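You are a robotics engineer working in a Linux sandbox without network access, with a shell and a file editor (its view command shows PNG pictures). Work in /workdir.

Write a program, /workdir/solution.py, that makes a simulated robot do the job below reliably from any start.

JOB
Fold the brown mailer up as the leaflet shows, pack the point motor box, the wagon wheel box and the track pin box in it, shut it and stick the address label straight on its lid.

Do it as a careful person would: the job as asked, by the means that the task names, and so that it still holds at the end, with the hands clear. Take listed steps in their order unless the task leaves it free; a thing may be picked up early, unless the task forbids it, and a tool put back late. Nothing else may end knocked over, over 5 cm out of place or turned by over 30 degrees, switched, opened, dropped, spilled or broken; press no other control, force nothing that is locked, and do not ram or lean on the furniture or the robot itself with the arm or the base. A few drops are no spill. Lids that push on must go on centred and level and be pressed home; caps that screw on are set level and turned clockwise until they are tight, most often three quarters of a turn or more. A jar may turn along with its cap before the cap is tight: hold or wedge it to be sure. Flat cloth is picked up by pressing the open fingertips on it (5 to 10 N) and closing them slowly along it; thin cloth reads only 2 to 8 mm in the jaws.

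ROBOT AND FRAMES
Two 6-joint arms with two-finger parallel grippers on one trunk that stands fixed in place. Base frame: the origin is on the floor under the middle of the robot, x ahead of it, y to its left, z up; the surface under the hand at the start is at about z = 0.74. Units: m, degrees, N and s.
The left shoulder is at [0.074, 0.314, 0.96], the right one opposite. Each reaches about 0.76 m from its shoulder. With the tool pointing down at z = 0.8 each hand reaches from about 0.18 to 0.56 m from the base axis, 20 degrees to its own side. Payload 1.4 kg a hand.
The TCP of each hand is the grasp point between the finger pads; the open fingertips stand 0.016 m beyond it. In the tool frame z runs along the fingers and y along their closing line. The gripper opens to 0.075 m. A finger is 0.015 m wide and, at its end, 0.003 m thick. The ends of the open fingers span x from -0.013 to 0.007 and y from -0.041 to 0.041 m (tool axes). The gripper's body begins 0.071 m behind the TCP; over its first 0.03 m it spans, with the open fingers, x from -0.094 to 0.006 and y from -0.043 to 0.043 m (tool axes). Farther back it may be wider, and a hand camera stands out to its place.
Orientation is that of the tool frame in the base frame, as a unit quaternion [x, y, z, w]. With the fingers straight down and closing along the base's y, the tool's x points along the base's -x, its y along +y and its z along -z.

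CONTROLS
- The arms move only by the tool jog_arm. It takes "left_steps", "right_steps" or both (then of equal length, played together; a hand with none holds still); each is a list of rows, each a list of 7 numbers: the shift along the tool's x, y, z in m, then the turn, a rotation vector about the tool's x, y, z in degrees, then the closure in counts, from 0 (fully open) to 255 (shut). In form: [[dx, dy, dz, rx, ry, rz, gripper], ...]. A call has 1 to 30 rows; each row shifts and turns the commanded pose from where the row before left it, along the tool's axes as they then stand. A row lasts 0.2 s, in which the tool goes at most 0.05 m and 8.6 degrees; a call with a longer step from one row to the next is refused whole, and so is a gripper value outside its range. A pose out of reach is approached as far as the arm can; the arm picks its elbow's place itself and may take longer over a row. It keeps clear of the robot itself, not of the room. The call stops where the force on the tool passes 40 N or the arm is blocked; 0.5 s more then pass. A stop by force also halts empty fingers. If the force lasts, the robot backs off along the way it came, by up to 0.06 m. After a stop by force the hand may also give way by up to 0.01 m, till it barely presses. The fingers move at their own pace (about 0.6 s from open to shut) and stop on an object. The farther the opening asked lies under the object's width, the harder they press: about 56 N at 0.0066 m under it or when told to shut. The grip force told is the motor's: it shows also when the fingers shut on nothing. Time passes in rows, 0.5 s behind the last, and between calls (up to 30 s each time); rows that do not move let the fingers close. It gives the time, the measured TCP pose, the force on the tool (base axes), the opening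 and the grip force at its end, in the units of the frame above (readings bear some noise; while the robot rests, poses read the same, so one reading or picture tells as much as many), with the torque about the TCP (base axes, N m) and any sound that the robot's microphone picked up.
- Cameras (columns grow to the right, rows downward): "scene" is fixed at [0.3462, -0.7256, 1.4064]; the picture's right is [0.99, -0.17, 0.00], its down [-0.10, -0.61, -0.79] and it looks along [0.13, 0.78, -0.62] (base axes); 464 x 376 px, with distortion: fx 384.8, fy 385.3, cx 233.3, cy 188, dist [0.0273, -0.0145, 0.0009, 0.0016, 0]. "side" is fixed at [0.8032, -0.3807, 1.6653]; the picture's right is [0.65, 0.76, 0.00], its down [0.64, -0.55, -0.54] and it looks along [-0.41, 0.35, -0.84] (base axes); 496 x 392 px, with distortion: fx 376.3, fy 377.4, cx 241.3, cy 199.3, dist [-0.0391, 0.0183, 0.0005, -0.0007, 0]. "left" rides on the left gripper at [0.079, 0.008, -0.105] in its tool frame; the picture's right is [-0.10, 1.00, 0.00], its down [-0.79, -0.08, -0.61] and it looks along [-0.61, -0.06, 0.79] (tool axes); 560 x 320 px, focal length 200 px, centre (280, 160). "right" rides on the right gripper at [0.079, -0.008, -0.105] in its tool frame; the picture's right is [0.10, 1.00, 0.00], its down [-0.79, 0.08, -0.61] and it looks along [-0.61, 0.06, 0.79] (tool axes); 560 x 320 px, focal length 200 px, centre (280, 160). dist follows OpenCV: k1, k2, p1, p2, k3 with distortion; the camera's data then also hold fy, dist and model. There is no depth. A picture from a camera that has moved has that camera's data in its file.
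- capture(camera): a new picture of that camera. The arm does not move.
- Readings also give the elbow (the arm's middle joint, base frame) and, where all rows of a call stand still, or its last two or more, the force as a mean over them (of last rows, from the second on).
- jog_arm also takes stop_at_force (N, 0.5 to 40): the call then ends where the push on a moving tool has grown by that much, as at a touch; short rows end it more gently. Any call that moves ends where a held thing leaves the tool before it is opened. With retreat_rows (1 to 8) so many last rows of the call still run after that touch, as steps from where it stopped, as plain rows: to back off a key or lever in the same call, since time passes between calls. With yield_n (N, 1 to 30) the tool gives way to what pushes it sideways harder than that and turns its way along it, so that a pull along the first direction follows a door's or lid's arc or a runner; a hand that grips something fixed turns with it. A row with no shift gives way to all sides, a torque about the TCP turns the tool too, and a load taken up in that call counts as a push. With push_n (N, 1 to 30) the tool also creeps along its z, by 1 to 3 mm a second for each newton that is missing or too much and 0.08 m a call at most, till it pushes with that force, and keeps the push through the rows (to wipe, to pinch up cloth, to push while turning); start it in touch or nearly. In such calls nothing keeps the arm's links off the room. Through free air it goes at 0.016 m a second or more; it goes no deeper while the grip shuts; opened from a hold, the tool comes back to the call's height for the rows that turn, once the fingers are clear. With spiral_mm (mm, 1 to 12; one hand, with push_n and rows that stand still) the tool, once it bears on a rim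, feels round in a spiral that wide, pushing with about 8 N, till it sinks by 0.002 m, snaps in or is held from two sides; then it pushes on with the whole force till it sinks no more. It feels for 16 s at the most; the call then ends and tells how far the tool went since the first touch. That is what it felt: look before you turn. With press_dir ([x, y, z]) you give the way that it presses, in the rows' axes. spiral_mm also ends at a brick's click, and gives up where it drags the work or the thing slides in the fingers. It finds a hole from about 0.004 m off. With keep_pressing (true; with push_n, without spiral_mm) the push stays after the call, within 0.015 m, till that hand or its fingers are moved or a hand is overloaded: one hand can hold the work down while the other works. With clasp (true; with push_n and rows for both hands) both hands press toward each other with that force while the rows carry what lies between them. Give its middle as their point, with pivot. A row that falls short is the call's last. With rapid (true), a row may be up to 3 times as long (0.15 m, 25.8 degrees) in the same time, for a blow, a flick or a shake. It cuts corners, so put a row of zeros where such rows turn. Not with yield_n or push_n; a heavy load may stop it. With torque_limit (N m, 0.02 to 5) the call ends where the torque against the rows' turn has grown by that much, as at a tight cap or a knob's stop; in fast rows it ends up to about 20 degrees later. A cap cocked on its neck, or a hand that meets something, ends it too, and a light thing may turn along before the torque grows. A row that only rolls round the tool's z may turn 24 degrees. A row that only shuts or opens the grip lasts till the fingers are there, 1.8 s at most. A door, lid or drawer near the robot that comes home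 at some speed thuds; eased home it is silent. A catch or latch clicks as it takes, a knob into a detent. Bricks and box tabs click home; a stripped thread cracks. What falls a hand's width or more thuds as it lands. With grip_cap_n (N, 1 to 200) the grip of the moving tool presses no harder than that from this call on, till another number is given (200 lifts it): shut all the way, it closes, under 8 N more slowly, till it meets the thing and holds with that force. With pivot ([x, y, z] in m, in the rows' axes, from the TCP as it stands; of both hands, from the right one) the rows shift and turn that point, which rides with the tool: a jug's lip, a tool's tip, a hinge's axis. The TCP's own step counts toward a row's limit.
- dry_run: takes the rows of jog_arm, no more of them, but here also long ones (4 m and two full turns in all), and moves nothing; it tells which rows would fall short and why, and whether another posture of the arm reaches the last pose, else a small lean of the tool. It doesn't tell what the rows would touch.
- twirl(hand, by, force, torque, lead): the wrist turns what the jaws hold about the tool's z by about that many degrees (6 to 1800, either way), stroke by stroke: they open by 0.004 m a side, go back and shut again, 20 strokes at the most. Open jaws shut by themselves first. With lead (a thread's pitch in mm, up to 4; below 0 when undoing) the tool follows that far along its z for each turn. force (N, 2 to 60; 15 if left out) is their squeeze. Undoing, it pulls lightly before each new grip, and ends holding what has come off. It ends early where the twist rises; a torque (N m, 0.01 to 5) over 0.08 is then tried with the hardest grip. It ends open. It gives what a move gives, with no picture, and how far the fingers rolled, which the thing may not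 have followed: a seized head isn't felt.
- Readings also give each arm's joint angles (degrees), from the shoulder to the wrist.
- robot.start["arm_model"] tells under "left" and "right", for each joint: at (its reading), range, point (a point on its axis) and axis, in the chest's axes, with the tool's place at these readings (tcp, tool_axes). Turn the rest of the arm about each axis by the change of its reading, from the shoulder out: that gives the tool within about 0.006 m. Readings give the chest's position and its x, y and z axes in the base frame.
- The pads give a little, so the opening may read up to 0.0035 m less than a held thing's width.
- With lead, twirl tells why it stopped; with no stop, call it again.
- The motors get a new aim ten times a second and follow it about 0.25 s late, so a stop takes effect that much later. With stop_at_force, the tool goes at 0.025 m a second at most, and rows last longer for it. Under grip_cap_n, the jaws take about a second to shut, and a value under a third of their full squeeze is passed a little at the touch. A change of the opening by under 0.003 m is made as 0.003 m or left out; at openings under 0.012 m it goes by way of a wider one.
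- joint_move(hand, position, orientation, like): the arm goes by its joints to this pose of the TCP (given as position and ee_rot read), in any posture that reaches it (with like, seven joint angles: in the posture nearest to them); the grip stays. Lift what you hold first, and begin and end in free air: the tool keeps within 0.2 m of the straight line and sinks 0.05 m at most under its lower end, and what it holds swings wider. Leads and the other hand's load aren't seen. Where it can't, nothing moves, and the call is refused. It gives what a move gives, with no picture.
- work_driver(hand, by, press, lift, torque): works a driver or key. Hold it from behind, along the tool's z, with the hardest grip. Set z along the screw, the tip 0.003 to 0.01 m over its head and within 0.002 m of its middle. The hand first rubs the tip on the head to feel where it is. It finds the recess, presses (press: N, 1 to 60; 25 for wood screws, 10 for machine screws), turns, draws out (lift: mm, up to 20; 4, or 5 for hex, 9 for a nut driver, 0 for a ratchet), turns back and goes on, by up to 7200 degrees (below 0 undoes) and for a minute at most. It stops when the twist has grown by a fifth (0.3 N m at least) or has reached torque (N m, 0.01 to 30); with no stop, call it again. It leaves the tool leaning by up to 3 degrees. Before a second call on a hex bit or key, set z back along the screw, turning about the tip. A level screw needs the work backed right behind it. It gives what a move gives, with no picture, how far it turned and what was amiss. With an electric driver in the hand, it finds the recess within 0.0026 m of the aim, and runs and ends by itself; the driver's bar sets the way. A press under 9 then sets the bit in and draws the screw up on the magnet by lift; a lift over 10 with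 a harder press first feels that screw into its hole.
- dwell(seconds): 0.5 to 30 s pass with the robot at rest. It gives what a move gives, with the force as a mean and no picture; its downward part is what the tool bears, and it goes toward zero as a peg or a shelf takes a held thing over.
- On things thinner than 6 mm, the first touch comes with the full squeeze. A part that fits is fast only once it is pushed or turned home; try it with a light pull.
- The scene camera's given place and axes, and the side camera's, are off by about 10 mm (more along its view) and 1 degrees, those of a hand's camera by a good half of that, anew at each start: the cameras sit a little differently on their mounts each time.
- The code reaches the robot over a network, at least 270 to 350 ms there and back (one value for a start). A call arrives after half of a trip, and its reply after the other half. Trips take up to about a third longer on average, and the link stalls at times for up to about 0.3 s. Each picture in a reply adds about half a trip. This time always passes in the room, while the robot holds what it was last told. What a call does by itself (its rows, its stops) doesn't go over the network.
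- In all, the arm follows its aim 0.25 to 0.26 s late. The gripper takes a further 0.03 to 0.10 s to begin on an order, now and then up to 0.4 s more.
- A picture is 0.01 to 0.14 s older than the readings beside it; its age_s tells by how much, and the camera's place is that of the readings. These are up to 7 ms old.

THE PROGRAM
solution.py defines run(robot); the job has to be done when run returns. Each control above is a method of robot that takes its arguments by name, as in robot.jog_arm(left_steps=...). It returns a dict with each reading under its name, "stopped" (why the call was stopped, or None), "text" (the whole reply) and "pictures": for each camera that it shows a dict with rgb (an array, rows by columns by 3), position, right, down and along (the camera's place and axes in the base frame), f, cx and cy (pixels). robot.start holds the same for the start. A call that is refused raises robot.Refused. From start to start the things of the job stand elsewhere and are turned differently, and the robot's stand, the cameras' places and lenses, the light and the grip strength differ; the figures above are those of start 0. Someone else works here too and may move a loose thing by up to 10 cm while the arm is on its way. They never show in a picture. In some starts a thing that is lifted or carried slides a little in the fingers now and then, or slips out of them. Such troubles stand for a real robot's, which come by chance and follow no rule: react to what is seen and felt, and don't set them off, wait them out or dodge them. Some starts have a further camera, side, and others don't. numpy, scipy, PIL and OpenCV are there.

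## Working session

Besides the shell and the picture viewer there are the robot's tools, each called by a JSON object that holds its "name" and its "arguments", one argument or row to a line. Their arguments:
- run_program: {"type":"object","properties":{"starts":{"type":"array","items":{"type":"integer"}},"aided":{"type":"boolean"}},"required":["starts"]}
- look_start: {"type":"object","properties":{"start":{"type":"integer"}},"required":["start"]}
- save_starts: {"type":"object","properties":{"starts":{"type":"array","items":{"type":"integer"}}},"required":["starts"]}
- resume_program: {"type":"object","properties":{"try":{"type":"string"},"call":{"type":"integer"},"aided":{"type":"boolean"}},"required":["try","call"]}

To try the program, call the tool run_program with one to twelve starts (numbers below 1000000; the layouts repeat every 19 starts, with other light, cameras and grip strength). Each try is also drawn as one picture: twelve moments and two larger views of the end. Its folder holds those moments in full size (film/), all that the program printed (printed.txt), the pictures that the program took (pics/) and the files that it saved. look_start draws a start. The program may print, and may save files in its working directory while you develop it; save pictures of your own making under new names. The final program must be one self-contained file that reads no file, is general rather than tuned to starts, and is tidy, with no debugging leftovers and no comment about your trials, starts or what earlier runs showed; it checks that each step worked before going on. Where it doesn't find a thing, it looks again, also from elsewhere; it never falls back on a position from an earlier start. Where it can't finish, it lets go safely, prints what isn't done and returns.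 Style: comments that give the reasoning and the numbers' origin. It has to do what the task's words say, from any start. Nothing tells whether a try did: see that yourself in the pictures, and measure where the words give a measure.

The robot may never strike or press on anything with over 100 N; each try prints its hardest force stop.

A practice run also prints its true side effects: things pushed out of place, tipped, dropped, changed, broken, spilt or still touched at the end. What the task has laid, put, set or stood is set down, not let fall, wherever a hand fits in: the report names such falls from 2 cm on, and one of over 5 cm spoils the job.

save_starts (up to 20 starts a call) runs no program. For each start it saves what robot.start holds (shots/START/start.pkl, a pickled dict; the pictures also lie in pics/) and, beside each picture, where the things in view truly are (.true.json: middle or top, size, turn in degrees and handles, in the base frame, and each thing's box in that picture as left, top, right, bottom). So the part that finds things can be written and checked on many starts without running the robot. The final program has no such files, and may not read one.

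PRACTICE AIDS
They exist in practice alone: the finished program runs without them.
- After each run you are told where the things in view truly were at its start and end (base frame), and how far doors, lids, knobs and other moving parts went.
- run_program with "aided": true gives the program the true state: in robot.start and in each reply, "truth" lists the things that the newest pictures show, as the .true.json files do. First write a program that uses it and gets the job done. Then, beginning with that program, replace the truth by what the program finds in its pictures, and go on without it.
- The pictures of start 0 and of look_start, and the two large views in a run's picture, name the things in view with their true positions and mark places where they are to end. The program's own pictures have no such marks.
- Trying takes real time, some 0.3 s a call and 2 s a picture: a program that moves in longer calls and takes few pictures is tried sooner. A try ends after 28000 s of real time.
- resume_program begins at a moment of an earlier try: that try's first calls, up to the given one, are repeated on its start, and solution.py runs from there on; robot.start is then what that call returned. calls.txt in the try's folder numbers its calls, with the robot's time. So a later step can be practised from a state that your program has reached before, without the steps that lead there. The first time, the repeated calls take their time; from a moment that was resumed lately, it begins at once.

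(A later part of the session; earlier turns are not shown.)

```bash
cd /workdir && wc -l src/*.py && cat mk && cat h.py
```

```text
   210 src/a_geom.py
   361 src/b_arm.py
    58 src/c_mailer.py
   152 src/d2_things.py
   341 src/d_see.py
   106 src/e_room.py
   348 src/f_job.py
   347 src/g_tray.py
   194 src/h_sides.py
   104 src/i_pack.py
   191 src/j_close.py
    84 src/k_label.py
  2496 total
#!/usr/bin/env python3
"""mk 'line; line' [RUN_START:tag]"""
import sys,pickle,re
ck=''
if len(sys.argv)>2:
    d,t=sys.argv[2].split(':'); p=f"/workdir/runs/{d.replace('_','_start')}/ck_{t}.pkl"; ck=f",{p!r}"
    print(d, [l for l in open(p.rsplit('/',1)[0]+'/log.txt') if l.startswith('CHECK '+t+' ')])
open('/workdir/solution.py','w').write("import os; os.environ['OPENBLAS_NUM_THREADS']='1'\nimport sys; sys.path.insert(0,'/workdir')\nimport h as H\nfrom h import *\ncv2.setNumThreads(1)\ndef body(job):\n"+''.join('    '+l+'\n' for l in sys.argv[1].split('\n'))+f"def run(robot): runner(robot,body{ck})\n")
"""dev harness for the real program"""
import glob, pickle, time, os, sys, traceback, types, copyreg, json
lib=types.ModuleType('lib'); sys.modules['lib']=lib
_src=os.path.join(os.getcwd(),'src') if os.path.isdir('src') else '/workdir/src'
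for _f in sorted(glob.glob(_src+'/*.py')): exec(compile(open(_f).read(),_f,'exec'),lib.__dict__)
from lib import *
np.set_printoptions(precision=1,suppress=True,linewidth=200)
TN={'front wall':'front','back wall':'back','lid':'lid','tuck flap':'tuck','tuck':'tuck','lid tuck':'tuck'}
for _h in HANDS: TN.update({f'{_h} front ear':f'{_h} front ear',f'{_h} back ear':f'{_h} back ear',f'{_h} outer wall':f'{_h} outer',f'{_h} wall top':f'{_h} top',f'{_h} inner wall':f'{_h} inner',f'{_h} lid wing':f'{_h} wing'})
short=lambda n:''.join(w[0] for w in n.split()[:-1]).upper()+n.split()[-1]
def tight(r,lim=12): return ' '.join(f'{k}={v:.0f}' for k,v in sorted(r.items(),key=lambda x:x[1]) if v<lim).replace('fingers ','f:')
def _vstate(v):
    d={k:x for k,x in v.__dict__.items() if k not in('smooth','even','red','blue','light','dbg')}
    d['rgb']=cv2.imencode('.png',v.rgb)[1]; d['hidden']=cv2.imencode('.png',v.hidden)[1]; return d
def _vset(v,d):
    v.__dict__.update(d); v.rgb=cv2.imdecode(v.rgb,1); v.hidden=cv2.imdecode(v.hidden,0); v.smooth=cv2.GaussianBlur(v.rgb.astype(np.float32),(0,0),0.7); v.balance(v.grey)
View.__getstate__=_vstate; View.__setstate__=_vset
def _tset(t,d):
    b,*r=other_things(); t.__dict__.update({x.name:x for x in b+r}[d['name']].__dict__); t.__dict__.update(d)
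Thing.__getstate__=lambda t:{k:x for k,x in t.__dict__.items() if k not in('likeness','template','solid','region','yaws')}; Thing.__setstate__=_tset
Rig.__getstate__=lambda r:{k:x for k,x in r.__dict__.items() if k not in('robot',)}|{'reply':{k:x for k,x in r.reply.items() if k not in('pictures','truth')}}
class Rec:
    def __init__(s,robot,n=0):
        s.r=robot; s.start=robot.start; s.Refused=robot.Refused; s.f=open('log.txt','w'); s.n=n; s.T={}; s.vf=open('views.pkl','wb'); s.t0=time.time(); s.eat(robot.start)
    def eat(s,r):
        for t in r.get('truth',[]): s.T[t['name'].replace('brown mailer ','')]=dict(t,n=s.n)
    def __getattr__(s,n):
        if n.startswith('__'): raise AttributeError(n)
        def f(**k):
            r=getattr(s.r,n)(**k); s.n+=1
            if n=='capture': s.eat(r)
            if r.get('stopped'): s.p('   STOP',s.n,r['stopped'][:110])
            for key in r:
                if 'sound' in key or 'hear' in key or 'reach' in key: s.p('   NOTE',s.n,key[:30],str(r[key])[:80]); open('notes.txt','a').write(r['text']+'\n')
            return r
        return f
    def p(s,*a): print(*[round(float(x),1) if isinstance(x,(float,np.floating)) else x for x in a],file=s.f,flush=True)
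    def true_angles(s,since=-1): return {TN[n]:t['now'] for n,t in s.T.items() if 'now' in t and t['n']>since and n in TN}
    def true_frame(s,n='brown mailer',a=90):
        m=s.T.get(n); return m and level(m['centre'][0]*1000,m['centre'][1]*1000,m['yaw']+a,TABLE if n=='brown mailer' else m['centre'][2]*1000)
B=None
def log(*a): B.p(*a) if B else print(*a)
lib.log=log; lib.B_LOG=lambda *a: (B or 'grip' in a[0]) and a[1]<(10 if B else 6) and log(*a)
_look=Rig.look
def look(rig,c):
    v=_look(rig,c); v.grey=rig.greys[c]
    if B: v.n=B.n; pickle.dump(('view',B.n,v,B.T),B.vf); B.vf.flush()
    return v
Rig.look=look
_see=Job.see
def see(job,first=None,ranges=None,*a,**k):
    creases=ranges or {}
    if not B: return _see(job,first,creases,*a,**k)
    n=B.n; pickle.dump(('see',n,job.mailer,(first,creases,a,k)),B.vf); who=sys._getframe(1).f_code.co_name; F0=job.frame
    try: f=_see(job,first,creases,*a,**k)
    except Trouble: log(f'[{B.n}] {who} LOST',{short(c):round(x) for c,x in B.true_angles(n).items() if abs(x-job.angles[c])>5}); raise
    A=B.true_angles(n); F=B.true_frame(); d=gap(F0,job.frame)[[0,1,5]]
    out=' '.join(f"{short(c)}={job.angles[c]:.0f}"+(f"/{A[c]:.0f}" if c in A else '') for c in CREASES if c in creases or c in A and abs(A[c]-job.angles[c])>5)
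    if who in('approach','drive') and not creases and not out and abs(d).max()<(5 if who=='approach' else 12) and f.share>.65 and B.T['brown mailer']['tilt']<2: return f
    log(f'[{B.n}] {who} {B.n-n}v {f.share:.2f}/{f.met}','moved%s'%d if abs(d).max()>2.5 else '','e%s'%gap(F,job.frame)[[0,1,5]].round() if F is not None else '',('TILT%s'%B.T['brown mailer']['tilt'] if F is not None and B.T['brown mailer']['tilt']>1 else ''),out)
    return f
Job.see=see
def check(job,tag):
    pickle.dump((B.n,job,B.T),open(f'ck_{tag}.pkl','wb')); log('CHECK',tag,B.n,f'{time.time()-B.t0:.0f}s cpu{time.process_time():.0f}',job.frame[:2,3].round(),round(yaw_of(job.frame)))
def runner(robot,body,ck=None):
    global B,JOB
    B=Rec(robot)
    if ck: B.n,job,B.T=pickle.load(open(ck,'rb')); job.rig.robot=B; job.__dict__.update({'tipped':False,**job.__dict__}); job.expect({})
    else: job=Job(B)
    JOB=job
    try:
        for tag in body(job) or (): check(job,tag)
    except Exception: log(traceback.format_exc()[-900:])
    finally: pickle.dump((B.n,job,B.T),open('ck_last.pkl','wb'))
def records(d):
    f=open(d+'/views.pkl','rb')
    while True:
        try: yield pickle.load(f)
        except EOFError: return
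def bright(v,k=1): return cv2.resize((255*(v.rgb/255.)**0.75).astype(np.uint8),None,fx=k,fy=k,interpolation=cv2.INTER_CUBIC)
def sheet(ims,cols=2,path='/workdir/v/a.png'):
    H,W=max(i.shape[0] for i in ims),max(i.shape[1] for i in ims); ims=[np.pad(i,((0,H-i.shape[0]),(0,W-i.shape[1]),(0,0))) for i in ims]
    while len(ims)%cols: ims.append(0*ims[0])
    cv2.imwrite(path,np.vstack([np.hstack(ims[i:i+cols]) for i in range(0,len(ims),cols)])[...,::-1])
def dbg(v,k=1):
    im=bright(v,k)
    if hasattr(v,'dbg'):
      for t,o,ok,uv,n in zip(*v.dbg): cv2.circle(im,tuple(int(c) for c in (uv+n*o*ok+.5)*k),1 if k>1 else 0,[(0,255,255),(0,255,0),(255,0,255)][t] if ok and abs(o)<1 else (255,0,0),-1)
    return im[::-1,::-1] if v.hand else im
def tframe(T,n='brown mailer',a=90):
    m=T[n]; return level(m['centre'][0]*1000,m['centre'][1]*1000,m['yaw']+a,TABLE if n=='brown mailer' else m['centre'][2]*1000)
lib.print=lambda *a: log('  !!',*a)
SPY=set()
_play=Rig.play
def play(rig,paths,*a,**k):
    r=_play(rig,paths,*a,**k); f=sys._getframe(1)
    while f.f_code.co_filename.endswith(('b_arm.py','h.py')):
        if f.f_code.co_name in('settle','bear'): return r
        f=f.f_back
    if B and f.f_code.co_qualname.split('.<')[0] in SPY:
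        h=next(iter(paths)); arm=rig.arms[h]; n=B.n; rig.look(h); A=B.true_angles(n); ch={c:x for c,x in A.items() if abs(x-LAST.get(c,0))>1.5}; LAST.update(ch)
        log(f'     {n} L{f.f_lineno} {h[0]}',carry(inverse(JOB.frame)@arm.now(),TIP).round(),arm.force.round(),f'w{arm.opening:.0f} g{arm.squeeze:.0f}',' '.join(f'{short(c)}={x:.0f}' for c,x in ch.items()),slid())
    return r
LAST={}; Rig.play=play
def slid():
    F=B.true_frame(); d=gap(LAST.setdefault('F',F),F)[[0,1,5]]; t=B.T['brown mailer']['tilt']
    if abs(d).max()>1.5: LAST['F']=F; return f'slid{d.round()}'+(f' tilt{t}' if t>1 else '')
    return f'tilt{t}' if t>1 else ''
SPLIT={}
_go=Rig.go
def go(rig,h,*keys,**k):
    f=sys._getframe(1); n=SPLIT.get(f.f_code.co_name,99)
    for i in range(0,len(keys),n): r=_go(rig,h,*keys[i:i+n],**k)
    return r
Rig.go=go
_touch=Rig.touch
def touch(rig,h,*a,**k):
    e=_touch(rig,h,*a,**k)
    if abs(e)>5: log('   touch',h,e,rig.arms[h].force.round())
    return e
Rig.touch=touch
class DryRobot:
    class Refused(Exception): pass
def dry(s,body,d=None,lim=6):
    """kinematic dry run from a calibrated job"""
    job=pickle.load(open(d,'rb'))[1] if d else layout(s); rig=job.rig; rig.robot=DryRobot; rig.robot.start=pickle.load(open(f'/workdir/shots/{s%19}/start.pkl','rb')); worst={}
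    def fake(paths,*a,**k):
        f=sys._getframe(1)
        while f.f_code.co_filename.endswith(('b_arm.py','/h.py')): f=f.f_back
        for i in range(max(map(len,paths.values()))):
            for h,p in paths.items():
                a=rig.arms[h]; a.q,a.grip=p[min(i,len(p)-1)]; a.aim_q=a.q; a.opening=a.opening if a.load else a.grip; a.command=a.read=a.chain(a.q)[0]; a.force=np.zeros(3); a.squeeze=9
            if i%2==0:
              for h in paths:
                for n,v in job.room(h,rig.arms[h].q,rig.arms[h].grip).items():
                    if n!='fingers table' and n not in FINGERS_ON_CARD and v<lim and not(f.f_code.co_name in('take_box','put_box','peel_label') and n.startswith('fingers')) and not(f.f_code.co_name in('roll_side','seat_wall') and n.split()[-1] in('inner','top','outer')) and not(n in PANELS and h in job.busy and f.f_code.co_qualname.split('.')[0] in('raise_back','slide')): key=f.f_code.co_qualname.split('.<')[0]+':'+h[0]+':'+n; worst[key]=min(v,worst.get(key,99))
    def fsee(first=None,ranges=None,**k):
        creases=ranges or {}
        if sys._getframe(1).f_code.co_name=='drive': L=sys._getframe(1).f_locals; job.mailer=Mailer(between(job.frame,L['target'](),.3*L['share']/(1-.7*L['share'])),job.angles)
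        if sys._getframe(1).f_code.co_name=='nip': job.expect({c:8 for c in creases})
        if 'left front ear' in creases and 'right front ear' in creases and job.angles['front']>80: job.expect({'left front ear':-30,'right front ear':-30})
    rig.play=fake; rig.wait=rig.bear=lambda *a,**k:None; rig.touch=lambda h,T,*a,**k:rig.go(h,T); rig.pinch=lambda h,a,b:rig.grasp(h,a+5 if a>20 else 0); job.see=fsee; job.spot=lambda *a,**k:None; rig.look=lambda c:None; Thing.find=lambda *a,**k:False; out=[]
    try:
        for tag in body(job): out.append(f'{tag}({job.frame[0,3]:.0f},{job.frame[1,3]:.0f},{yaw_of(job.frame):.0f})')
    except Exception as e: out.append(' '.join(traceback.format_exc().split())[-200:] if not isinstance(e,Defeat) else 'DEFEAT '+str(e))
    print(s,' '.join(out),'|',tight(worst,lim),flush=True); return job
def layout(s):
    import lay2; return lay2.make(s)
```

```bash
cd /workdir && cat src/a_geom.py src/b_arm.py
```

```text
import re
from copy import copy
from functools import cache
from itertools import product

import cv2
import numpy as np
from scipy.sparse.csgraph import dijkstra
from scipy.spatial import ConvexHull
from scipy.spatial.transform import Rotation

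# Lengths are in mm and angles in degrees unless a name says otherwise; poses are 4 x 4 matrices.
TABLE = 740.0                       # height of the table top, from the task
HANDS = ("left", "right")
SIDE = {"left": 1, "right": -1}     # sign of y on each hand's own side
UP = np.array([0.0, 0.0, 1.0])


class Trouble(Exception):
    """A step did not work."""


class Defeat(Exception):
    """A step did not work however often it was tried."""


# ---------------------------------------------------------------- poses

def unit(v):
    v = np.asarray(v, float)
    return v / np.maximum(np.linalg.norm(v, axis=-1, keepdims=True), 1e-12)


def turn(vector):
    """Rotation matrix of a rotation vector in degrees."""
    return cv2.Rodrigues(np.radians(np.asarray(vector, float)))[0]


def turn_of(R):
    """Rotation vector, in degrees, of a rotation matrix."""
    return np.degrees(cv2.Rodrigues(np.ascontiguousarray(R[:3, :3]))[0][:, 0])


def cross(a, b):
    """Like np.cross, which is slow on small arrays."""
    a, b = np.asarray(a), np.asarray(b)
    return a[..., [1, 2, 0]] * b[..., [2, 0, 1]] - a[..., [2, 0, 1]] * b[..., [1, 2, 0]]


def pose(p=(0, 0, 0), R=np.eye(3)):
    T = np.eye(4)
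    T[:3, :3], T[:3, 3] = R, p
    return T


def shift(x):
    """Pose of three shifts and a rotation vector."""
    return pose(x[:3], turn(x[3:6]))


def about(point, axis, angle):
    R = turn(np.multiply(axis, angle))
    return pose(point - R @ point, R)


def inverse(T):
    return pose(-T[:3, :3].T @ T[:3, 3], T[:3, :3].T)


def carry(T, points):
    return np.asarray(points, float) @ T[:3, :3].T + T[:3, 3]


def gap(A, B):
    """Shift and turn (outer axes) that lead from pose A to pose B."""
    return np.r_[B[:3, 3] - A[:3, 3], turn_of(B[:3, :3] @ A[:3, :3].T)]


def between(A, B, t):
    d = gap(A, B) * t
    return pose(A[:3, 3] + d[:3], turn(d[3:]) @ A[:3, :3])


def level(x, y, yaw, z=TABLE):
    return pose((x, y, z), turn((0, 0, yaw)))


def yaw_of(T):
    return np.degrees(np.arctan2(T[1, 0], T[0, 0]))


def wrap(angle, period=360.0):
    return (angle + period / 2) % period - period / 2


def sind(a):
    return np.sin(np.radians(a))


def cosd(a):
    return np.cos(np.radians(a))


def slopes(f, x, step=0.02):
    """Value and Jacobian of f at x, by forward differences."""
    y = f(x)
    return y, np.stack([(f(x + step * e) - y) / step for e in np.eye(len(x))], -1)


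# ---------------------------------------------------------------- solids

def block(x, y, z):
    return np.array([(a, b, c) for a in x for b in y for c in z], float)


class Solid:
    """Convex pieces, kept as their faces' planes and as points along their edges."""

    def __init__(self, pieces, spacing=7.0):
        self.pieces, planes, points = pieces, [], []
        for piece in pieces:
            hull = ConvexHull(piece)
            planes.append(np.unique(hull.equations.round(4), axis=0))
            for face, plane, others in zip(hull.simplices, hull.equations, hull.neighbors):
                for k in range(3):
                    a, b = face[k - 1], face[k - 2]
                    if plane[:3] @ hull.equations[others[k], :3] < 0.99:
                        a, b = piece[min(a, b)], piece[max(a, b)]
                        points.append(np.linspace(a, b, 2 + int(np.linalg.norm(b - a) / spacing)))
        self.planes, self.firsts = np.vstack(planes), np.cumsum([0] + [len(p) for p in planes[:-1]])
        self.points = np.unique(np.vstack(points).round(1), axis=0)
        self.middle = (self.points.min(0) + self.points.max(0)) / 2
        self.radius = np.linalg.norm(self.points - self.middle, axis=1).max()

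    def distance(self, points):
        """A lower bound on each point's distance, exact in front of a face; below zero inside."""
        return np.maximum.reduceat(self.planes[:, :3] @ points.T + self.planes[:, 3:], self.firsts).min(0)


def clearance(a, A, b, B):
    """Room between the solids a and b at the poses A and B."""
    T = inverse(B) @ A
    far = np.linalg.norm(carry(T, a.middle) - b.middle) - a.radius - b.radius
    if far > 25:
        return far
    return min(b.distance(carry(T, a.points)).min(), a.distance(carry(inverse(T), b.points)).min())


# ---------------------------------------------------------------- cameras

class View:
    """One picture with its lens and the camera's pose (x right, y down, z along)."""

    def __init__(self, picture):
        self.rgb = np.asarray(picture["rgb"], np.uint8)
        axes = np.array([picture["right"], picture["down"], picture["along"]], float).T
        self.told = pose(np.multiply(picture["position"], 1000), Rotation.from_matrix(axes).as_matrix())
        self.pose = self.told
        self.f = np.array([picture["f"], picture.get("fy", picture["f"])], float)
        self.centre = np.array([picture["cx"], picture["cy"]], float)
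        self.dist = np.asarray(picture.get("dist", np.zeros(5)), float)
        self.smooth = cv2.GaussianBlur(self.rgb.astype(np.float32), (0, 0), 0.7)
        self.hidden = np.zeros(self.rgb.shape[:2], np.uint8)   # pixels that the robot covers
        self.hand = None

    def balance(self, grey):
        """Note, as logarithms, how much redder, bluer and brighter each pixel is than the table's grey."""
        self.even = (self.smooth + 3) * np.exp(-np.float32(grey))
        r, g, b = np.moveaxis(np.log(self.even), -1, 0)
        self.red, self.blue, self.light = r - g, b - g, g

    def table_grey(self):
        """The table's colour under this camera's cast: most of the top is bare, and the rest is mostly redder."""
        top = block(range(300, 650, 10), range(-500, 500, 10), [TABLE])
        colours = np.log(self.sample(self.pixels(top[self.sees(top)])[None])[0] + 3)
        redness = colours[:, 0] - colours[:, 2]
        return np.median(colours[abs(redness - np.percentile(redness, 25)) < 0.06], axis=0)

    def pixels(self, points, camera=None):
        q = carry(inverse(self.pose if camera is None else camera), points)
        n = q[..., :2] / np.maximum(q[..., 2:], 1.0)
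        if self.dist.any():
            k1, k2, p1, p2, k3 = self.dist[:5]
            x, y = n[..., 0], n[..., 1]
            r2 = np.minimum(x * x + y * y, 1.5)    # the polynomial folds back far outside the picture
            k = 1 + r2 * (k1 + r2 * (k2 + r2 * k3))
            n = np.stack([x * k + 2 * p1 * x * y + p2 * (r2 + 2 * x * x),
                          y * k + p1 * (r2 + 2 * y * y) + 2 * p2 * x * y], -1)
        return n * self.f + self.centre

    def depth(self, points):
        return (np.asarray(points, float) - self.pose[:3, 3]) @ self.pose[:3, 2]

    def sample(self, uv, image=None):
        uv = np.clip(uv, -1e4, 1e4).astype(np.float32)
        flat = uv.reshape(-1, uv.shape[-2], 2)
        image = self.smooth if image is None else image
        out = cv2.remap(image, flat[..., 0], flat[..., 1], cv2.INTER_LINEAR, borderMode=cv2.BORDER_REPLICATE)
        return out.reshape(uv.shape[:-1] + image.shape[2:])

    def shows(self, uv, margin=2):
        """Which of these pixels lie in the picture and are not covered by the robot."""
        h, w = self.hidden.shape
        inside = (uv[..., 0] > margin) & (uv[..., 0] < w - 1 - margin)
        inside &= (uv[..., 1] > margin) & (uv[..., 1] < h - 1 - margin)
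        ij = np.clip(np.round(uv), 0, [w - 1, h - 1]).astype(int)
        return inside & (self.hidden[ij[..., 1], ij[..., 0]] == 0)

    def sees(self, points):
        return (self.depth(points) > 25) & self.shows(self.pixels(points))


# ---------------------------------------------------------------- the arms

JOINTS = [0, 1, 3, 4, 5, 6]         # the third of the seven readings is no joint
TIP = np.array([3.0, 0.0, 16.0])    # middle of the shut fingertips' end, in the tool frame
OPEN = 75.0

# A finger as its own camera sees it (x, thickness, z): tip, kink and shoulder on the straight
# edge that faces the camera, then two points of the sloping edge behind.
FINGER = np.array([[7.7, 1.6, 10.6], [7.7, 6.3, -15.5], [7.6, 23.9, -57.5], [-1.7, -1.1, 13.6], [-36.8, 0.4, -26.1]])

# What the readings leave out, six numbers each: joint offsets, sag per N m of weight, shift and
# turn of the arm's foot, shift and turn of the camera's mount. The spreads follow the task's text.
ERROR_SPREAD = np.array([1.5, 1.5, 1.5, 1.5, 1.5, 1.5, 0.01, 0.1, 0.2, 1.0, 1.0, 1.0,
                         4, 4, 4, 1, 1, 1, 5, 5, 5, 0.5, 0.5, 0.5])


# Degrees that each joint lags its command per N m of load, as the force readings give it.
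GIVE = np.array([0.2, 0.14, 0.15, 2.4, 2.7, 3.5])


def hand_parts(opening):
    """The hand as convex pieces in the tool frame: fingers, body, motor, camera stalk, camera."""
    parts = []
    for s in (1, -1):
        end = [(8, 0, 16), (-2, 0, 16), (8, 2, 16), (-2, 2, 16)]
        kink = [(8, 0, -13), (-27, 0, -13), (8, 6.5, -13), (-27, 4, -13)]
        root = [(8, 0, -56), (-66, 0, -56), (8, 24, -56), (-66, 20, -56)]
        foot = [(8, 0, -72), (-92, 0, -72), (8, 25, -72), (-92, 25, -72)]
        for a, b in ((end, kink), (kink, root), (root, foot)):
            parts.append((np.array(a + b, float) + (0, opening / 2, 0)) * (1, s, 1))
    ring = [(-44 + 30 * cosd(a), 30 * sind(a), z) for a in range(0, 360, 45) for z in (-101, -200)]
    return parts + [block((-94, 8), (-45, 45), (-101, -66)), np.array(ring),
                    block((-20, 85), (-6, 6), (-122, -108)), block((70, 102), (-20, 20), (-130, -98))]


@cache
def hand_solids(opening):
    """Fingers and the rest of the hand; openings come in whole mm."""
    parts = hand_parts(opening)
    return Solid(parts[:6]), Solid(parts[6:], 12)


class Arm:
    """One arm: its kinematics as read, and the errors that turn a reading into the true pose."""

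    def __init__(self, name, start):
        self.name, self.side = name, SIDE[name]
        model, chest = start["arm_model"][name], np.array(start["chest position"]) * 1000
        self.axes = unit(np.array(model["axis"])[JOINTS])
        self.points = np.array(model["point"])[JOINTS] * 1000 + chest
        self.at = np.array(model["at"], float)[JOINTS]
        self.limits = np.array(model["range"], float)[JOINTS]
        tool_axes = Rotation.from_matrix(np.array(model["tool_axes"]).T).as_matrix()
        self.tool = pose(np.array(model["tcp"]) * 1000 + chest, tool_axes)
        self.lens = inverse(self.tool) @ View(start["pictures"][name]).told
        self.twists = np.zeros((6, 4, 4))
        self.twists[:, :3, :3] = cross(np.eye(3), self.axes[:, None])
        self.twists[:, :3, 3] = cross(self.points, self.axes)
        self.errors = np.zeros(24)
        self.trim = np.eye(4)       # what the last look or touch added; it holds near that posture only
        self.load = None            # a carried thing's solid and its pose in the tool frame
        self.take(start)
        self.command, self.aim_q = self.read, self.q
        self.grip = self.opening

    def take(self, reply):
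        """Note the readings of a reply."""
        n = self.name
        self.q = np.array(reply[n + "_joint angles"], float)[JOINTS]
        self.read = pose(np.array(reply[n + "_position"]) * 1000, self.chain(self.q)[0][:3, :3])
        self.force = np.array(reply.get(n + "_mean force", reply[n + "_ft_force"]), float)
        self.opening = reply[n + "_gripper_width"] * 1000
        self.squeeze = reply[n + "_grasp_force"]

    def chain(self, q):
        """Tool pose, joint axes and points on them at the joint angles q."""
        angles = (q - self.at)[:, None, None]
        T = np.eye(4) + sind(angles) * self.twists + (1 - cosd(angles)) * self.twists @ self.twists
        for k in range(1, 6):
            T[k] = T[k - 1] @ T[k]
        R = T[:, :3, :3]
        return T[5] @ self.tool, (R @ self.axes[..., None])[..., 0], (R @ self.points[..., None])[..., 0] + T[:, :3, 3]

    def weight(self, q):
        """Torque of the links' weight on each joint, with rough masses for an arm of this size."""
        T, axes, at = self.chain(q)
        middles = np.array([at[0], (at[1] + at[2]) / 2, (at[2] + at[3]) / 2, at[4], at[5], carry(T, (-35, 0, -110))])
        newtons = np.triu(np.tile([0, 14.0, 10.0, 4.5, 4.0, 7.0], (6, 1)))
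        levers = (newtons @ middles - newtons.sum(1)[:, None] * at) / 1000
        return (cross(levers, -UP) * axes).sum(1)

    def true(self, q, errors=None, weight=None):
        e = self.errors if errors is None else errors
        weight = self.weight(q) if weight is None else weight
        foot = pose(self.points[0]) @ shift(e[12:18]) @ pose(-self.points[0])
        return self.trim @ foot @ self.chain(q + e[:6] + e[6:12] * weight)[0]

    def mount(self, errors=None):
        e = self.errors if errors is None else errors
        return pose(TIP, turn(e[21:24])) @ pose(e[18:21] - TIP) @ self.lens    # turned about the tips, which it sees

    def now(self):
        """True tool pose; the position reading is finer than the joint readings, so it is kept."""
        T = self.true(self.q)
        T[:3, 3] += self.read[:3, 3] - self.chain(self.q)[0][:3, 3]
        return T

    def solve(self, target, q):
        """Joint readings that bring the tool truly to the target, and what is then still amiss (mm)."""
        q, scale = np.array(q, float), np.r_[1, 1, 1, 3, 3, 3]   # a degree counts like 3 mm
        for _ in range(40):
            miss = gap(self.true(q), target) * scale
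            if miss @ miss < 0.003:
                break
            T, axes, at = self.chain(q)
            J = np.r_[cross(axes, T[:3, 3] - at).T * np.pi / 180, 3 * axes.T]
            free = np.ones(6, bool)
            for _ in range(2):      # a joint at its end drops out, the others make up for it
                step = np.linalg.solve((J * free).T @ (J * free) + 0.003 * np.eye(6), (J * free).T @ miss)
                free &= (q + step > self.low() - 1e-6) | (q > self.low() + 0.01)
                free &= (q + step < self.high() + 1e-6) | (q < self.high() - 0.01)
            before, q = q, np.clip(q + step * min(1, 25 / max(abs(step).max(), 1e-9)), self.low(), self.high())
            if abs(q - before).max() < 0.003:
                break
        return q, np.linalg.norm(miss)

    def low(self):
        return np.maximum(self.limits[:, 0] + 1.5, [-180, -90, 22, -90, 0, -180])   # the elbow is straight at 14

    def high(self):
        return self.limits[:, 1] - (1.5, 1.5, 1.5, 5, 1.5, 1.5)      # the wrist needs a command beyond its reading

    def reach(self, target):
        """Like solve, from a seed that faces the target."""
        way = target[:2, 3] - self.points[0, :2]
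        first = -self.side * np.degrees(np.arctan2(way[1], way[0]))
        return min((self.solve(target, [first, 40, 70, 55, 90, roll]) for roll in (-60, 60)), key=lambda r: r[1])

    def pressing(self, target, force, on=TIP):
        """The command under which the tool stands at the target and presses there with this force (N)."""
        q = self.solve(target, self.aim_q)[0]
        T, axes, at = self.chain(q)
        torque = cross(axes, (carry(T, on) - at) / 1000) @ force
        return target @ inverse(T) @ self.chain(q + GIVE * torque)[0]

    def links(self, q):
        """The links from the shoulder to the wrist as a string of balls: their middles and radii."""
        T, _, at = self.chain(q)
        ends = [*at[1:5], carry(T, (-44, 0, -167))]
        return (np.vstack([np.linspace(a, b, n) for a, b, n in zip(ends, ends[1:], (8, 9, 3, 3))]),
                np.repeat([45, 48, 38, 36], (8, 9, 3, 3)))

    def shape(self, q=None, opening=None):
        """The whole arm as convex pieces in the base frame."""
        q = self.q if q is None else q
        T, _, at = self.chain(q)
        true = self.true(q)
        parts = [carry(true, p) for p in hand_parts(self.opening if opening is None else opening)]
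        ball = np.r_[np.eye(3), -np.eye(3), block((-.58, .58), (-.58, .58), (-.58, .58))]
        wrist = carry(T, (-44, 0, -167))
        for a, b, radius in ((at[0], at[1], 55), (at[1], at[2], 50), (at[2], at[3], 62), (at[3], at[4], 48), (at[4], wrist, 48)):
            parts.append(np.r_[a + radius * ball, b + radius * ball] + true[:3, 3] - T[:3, 3])
        return parts


def tool(point, lean=(0, 0), facing=0.0, on=TIP):
    """Tool pose with its point `on` at `point`.

    The fingers hang down with the camera behind them, are turned by `facing` about the vertical,
    and then leant so that they point toward the level vector `lean` by as many degrees as it is long.
    """
    R = turn((lean[1], -lean[0], 0)) @ turn((0, 0, facing)) @ np.diag([-1.0, 1.0, -1.0])
    return pose(np.asarray(point, float) - R @ np.asarray(on, float), R)


def fork(point, roll=0.0, pitch=0.0, facing=0.0, on=TIP):
    """Like tool, but pitched forward within the jaws' plane, then rolled to the left, then turned."""
    R = turn((0, 0, facing)) @ turn((roll, 0, 0)) @ turn((0, -pitch, 0)) @ np.diag([-1.0, 1.0, -1.0])
    return pose(np.asarray(point, float) - R @ np.asarray(on, float), R)


def astride(point, along, camera):
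    """Tool pose with the fingertips at `point`, the fingers `along` and the camera on that side of them."""
    z = unit(along)
    y = unit(cross(z, np.asarray(camera, float)))
    R = np.array([cross(y, z), y, z]).T
    return pose(np.asarray(point, float) - R @ TIP, R)


def raised(T, height):
    return pose((0, 0, height)) @ T


def withdrawn(T, distance):
    return T @ pose((0, 0, -distance))


class Rig:
    """Moves the hands through true poses and takes pictures."""

    def __init__(self, robot):
        self.robot = robot
        self.arms = {h: Arm(h, robot.start) for h in HANDS}
        self.fixed = {c: np.zeros(6) for c in ("scene", "side") if c in robot.start["pictures"]}
        self.reply, self.greys = robot.start, {}

    def note(self, reply):
        self.reply = reply
        for arm in self.arms.values():
            arm.take(reply)
        return reply

    def look(self, camera):
        view = View(self.robot.capture(camera=camera)["pictures"][camera])
        view.name = camera
        if camera in self.arms:
            arm = self.arms[camera]
            view.hand, view.q, view.opening = camera, arm.q, arm.opening
            view.rest = inverse(arm.chain(arm.q)[0]) @ view.told @ inverse(arm.lens)    # what the joint readings round off
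            view.pose = arm.true(arm.q) @ view.rest @ arm.mount()
        else:
            view.pose = view.told @ shift(self.fixed[camera])
        for arm in self.arms.values():
            for part in arm.shape()[:8 if arm.name == camera else None]:
                cover(view, part)
        cover(view, STAND.pieces[0])
        view.hidden = cv2.dilate(view.hidden, np.ones((7, 7), np.uint8))
        if camera not in self.greys:
            self.greys[camera] = view.table_grey()
        view.balance(self.greys[camera])
        return view

    def play(self, paths, may_stop=False, **options):
        """Run paths of (joint readings, opening), one entry a row; returns why it stopped, if it did and may."""
        count = max(map(len, paths.values()))
        paths = {hand: path + path[-1:] * (count - len(path)) for hand, path in paths.items()}
        holding = any(arm.grip < arm.opening - 1 and arm.opening > 1 for arm in map(self.arms.get, paths))
        rows = {}
        for hand, path in paths.items():
            arm = self.arms[hand]
            poses = [arm.command] + [arm.chain(q)[0] for q, _ in path[:30]]
            steps = [inverse(a) @ b for a, b in zip(poses, poses[1:])]
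            rows[hand + "_steps"] = [[*map(float, step[:3, 3] / 1000), *map(float, turn_of(step)),
                                      int(round(255 * (1 - np.clip(opening / OPEN, 0, 1))))] for step, (_, opening) in zip(steps, path)]
        reply = self.note(self.robot.jog_arm(**rows, **options))
        stopped, done = reply["stopped"] or next((k for k in reply if "out of reach" in k), None), min(count, 30)
        for hand, path in paths.items():
            arm = self.arms[hand]
            arm.aim_q, arm.grip = path[done - 1]
            arm.command, arm.aim_q = (arm.read, arm.q) if stopped else (arm.chain(arm.aim_q)[0], arm.aim_q)
        if stopped and not reply["stopped"] and "at its end" in str(reply[stopped]):
            stopped = None      # the plans stay within the joints' ranges, so this is a matter of some mm
        if stopped and "left the tool" in stopped and not holding:
            # Card that has brushed both pads counts as held, so this stop is a false alarm.
            done, stopped = int(re.search(r"row (\d+)", stopped)[1]) - 1, None
            paths = {hand: self.thin(self.arms[hand], path[done:done + 1]) + path[done + 1:] for hand, path in paths.items()}
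            done = 0
        if stopped and not may_stop:
            raise Trouble(f"the move was stopped: {stopped}")
        if stopped or done == count:
            return stopped
        return self.play({hand: path[done:] for hand, path in paths.items()}, may_stop, **options)

    def plan(self, hand, keys, speed=120.0, spin=36.0, on=TIP, slack=6.0):
        """Rows that lead the point `on` in straight lines through the keys: poses or (pose, opening)."""
        arm = self.arms[hand]
        q, opening, at = arm.aim_q, arm.grip, arm.true(arm.aim_q) @ pose(on)
        path = []
        for key in keys:
            target, wanted = key if isinstance(key, tuple) else (key, opening)
            target = target @ pose(on)
            d = gap(at, target)
            count = int(np.ceil(max(np.linalg.norm(d[:3]) / min(speed, 200), np.linalg.norm(d[3:]) / spin, 0.01) * 5 - 0.01))
            for i in range(1, count + 1):
                q, miss = arm.solve(between(at, target, i / count) @ pose(-on), q)
                path.append((q, opening + (wanted - opening) * i / count))
            if miss > slack:
                raise Trouble(f"the {hand} hand cannot reach {np.round(target[:3, 3])}, by {miss:.0f} mm")
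            at, opening = target, wanted
        return self.thin(arm, path)

    @staticmethod
    def thin(arm, path):
        """Split rows that exceed the allowed 50 mm or 8.6 degrees, or swing a joint by over 12 degrees."""
        out, at, q0 = [], arm.command, arm.aim_q
        for q, opening in path:
            for count in range(max(int(np.ceil(abs(q - q0).max() / 12)), 1), 200):
                steps = [q0 + (q - q0) * i / count for i in range(1, count + 1)]
                poses = [at] + [arm.chain(step)[0] for step in steps]
                gaps = np.array([gap(a, b) for a, b in zip(poses, poses[1:])]).reshape(-1, 2, 3)
                if (np.linalg.norm(gaps, axis=2) < (48, 8.3)).all():
                    break
            out += [(step, opening) for step in steps]
            at, q0 = poses[-1], q
        return out

    def go(self, hand, *keys, speed=120.0, on=TIP, slack=6.0, **options):
        return self.play({hand: self.plan(hand, keys, speed, on=on, slack=slack)}, **options)

    def both(self, keys, speed, slack=6.0):
        """Move both hands through their keys so that they begin and end together."""
        paths = {hand: self.plan(hand, mine, speed, slack=slack) for hand, mine in keys.items()}
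        count = max(map(len, paths.values()))
        return self.play({hand: [path[i * len(path) // count] for i in range(count)] for hand, path in paths.items()})

    def wait(self, seconds):
        self.note(self.robot.dwell(seconds=seconds))

    def bear(self, hand, force):
        """Lower or raise the command until the hand bears down with this force; it takes about 3 N a mm."""
        arm = self.arms[hand]
        for _ in range(6):
            miss = force - arm.force[2]
            if abs(miss) < 1 + 0.12 * force:
                return
            self.go(hand, raised(arm.true(arm.aim_q), -np.clip(miss / 3, -4, 4)), speed=25)
        raise Trouble(f"the {hand} hand feels nothing to bear on")

    def touch(self, hand, target, on=TIP, force=6.0):
        """Set the point `on` down where the target has it touch, and take the height felt for the true one."""
        arm = self.arms[hand]
        self.go(hand, arm.pressing(target, -force * UP, on), speed=25, on=on)
        self.bear(hand, force)
        error = carry(target, on)[2] - carry(arm.now(), on)[2]
        arm.trim = raised(arm.trim, error)
        arm.aim_q = arm.solve(arm.pressing(arm.now(), -arm.force[2] * UP, on), arm.q)[0]
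        arm.command = arm.chain(arm.aim_q)[0]
        return error

    def settle(self, hand, within=0.8, tries=3):
        """In free air, take out what the joints' friction has left between command and reading."""
        arm = self.arms[hand]
        wanted, q = arm.chain(arm.aim_q)[0], arm.aim_q
        for _ in range(tries):
            miss = gap(arm.read @ pose(TIP), wanted @ pose(TIP))
            if np.linalg.norm(miss[:3]) < within and np.linalg.norm(miss[3:]) < 1:
                break
            arm.command, arm.aim_q = arm.read, arm.q
            self.play({hand: self.thin(arm, [(q, arm.grip)])})

    def grasp(self, hand, opening, **options):
        return self.play({hand: [(self.arms[hand].aim_q, opening)]}, **options)

    def pinch(self, hand, least, most):
        """Shut the jaws and check by their opening that they hold what they should."""
        self.grasp(hand, 0)
        if not least <= self.arms[hand].opening <= most:
            raise Trouble(f"the {hand} hand has shut to {self.arms[hand].opening:.0f} mm, not on what it should hold")


def cover(view, part):
    """Mark the pixels that a convex piece covers; what lies behind the lens is cut off first."""
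    depth = view.depth(part) - 5
    ahead, behind = part[depth > 0], part[depth <= 0]
    if len(ahead):
        t = (depth[depth > 0][:, None] / (depth[depth > 0][:, None] - depth[depth <= 0][None]))[..., None]
        cut = (ahead[:, None] + t * (behind[None] - ahead[:, None])).reshape(-1, 3)
        uv = np.clip(view.pixels(np.r_[ahead, cut]), -2e4, 2e4)
        cv2.fillConvexPoly(view.hidden, cv2.convexHull(np.round(uv).astype(np.int32)), 1)
```

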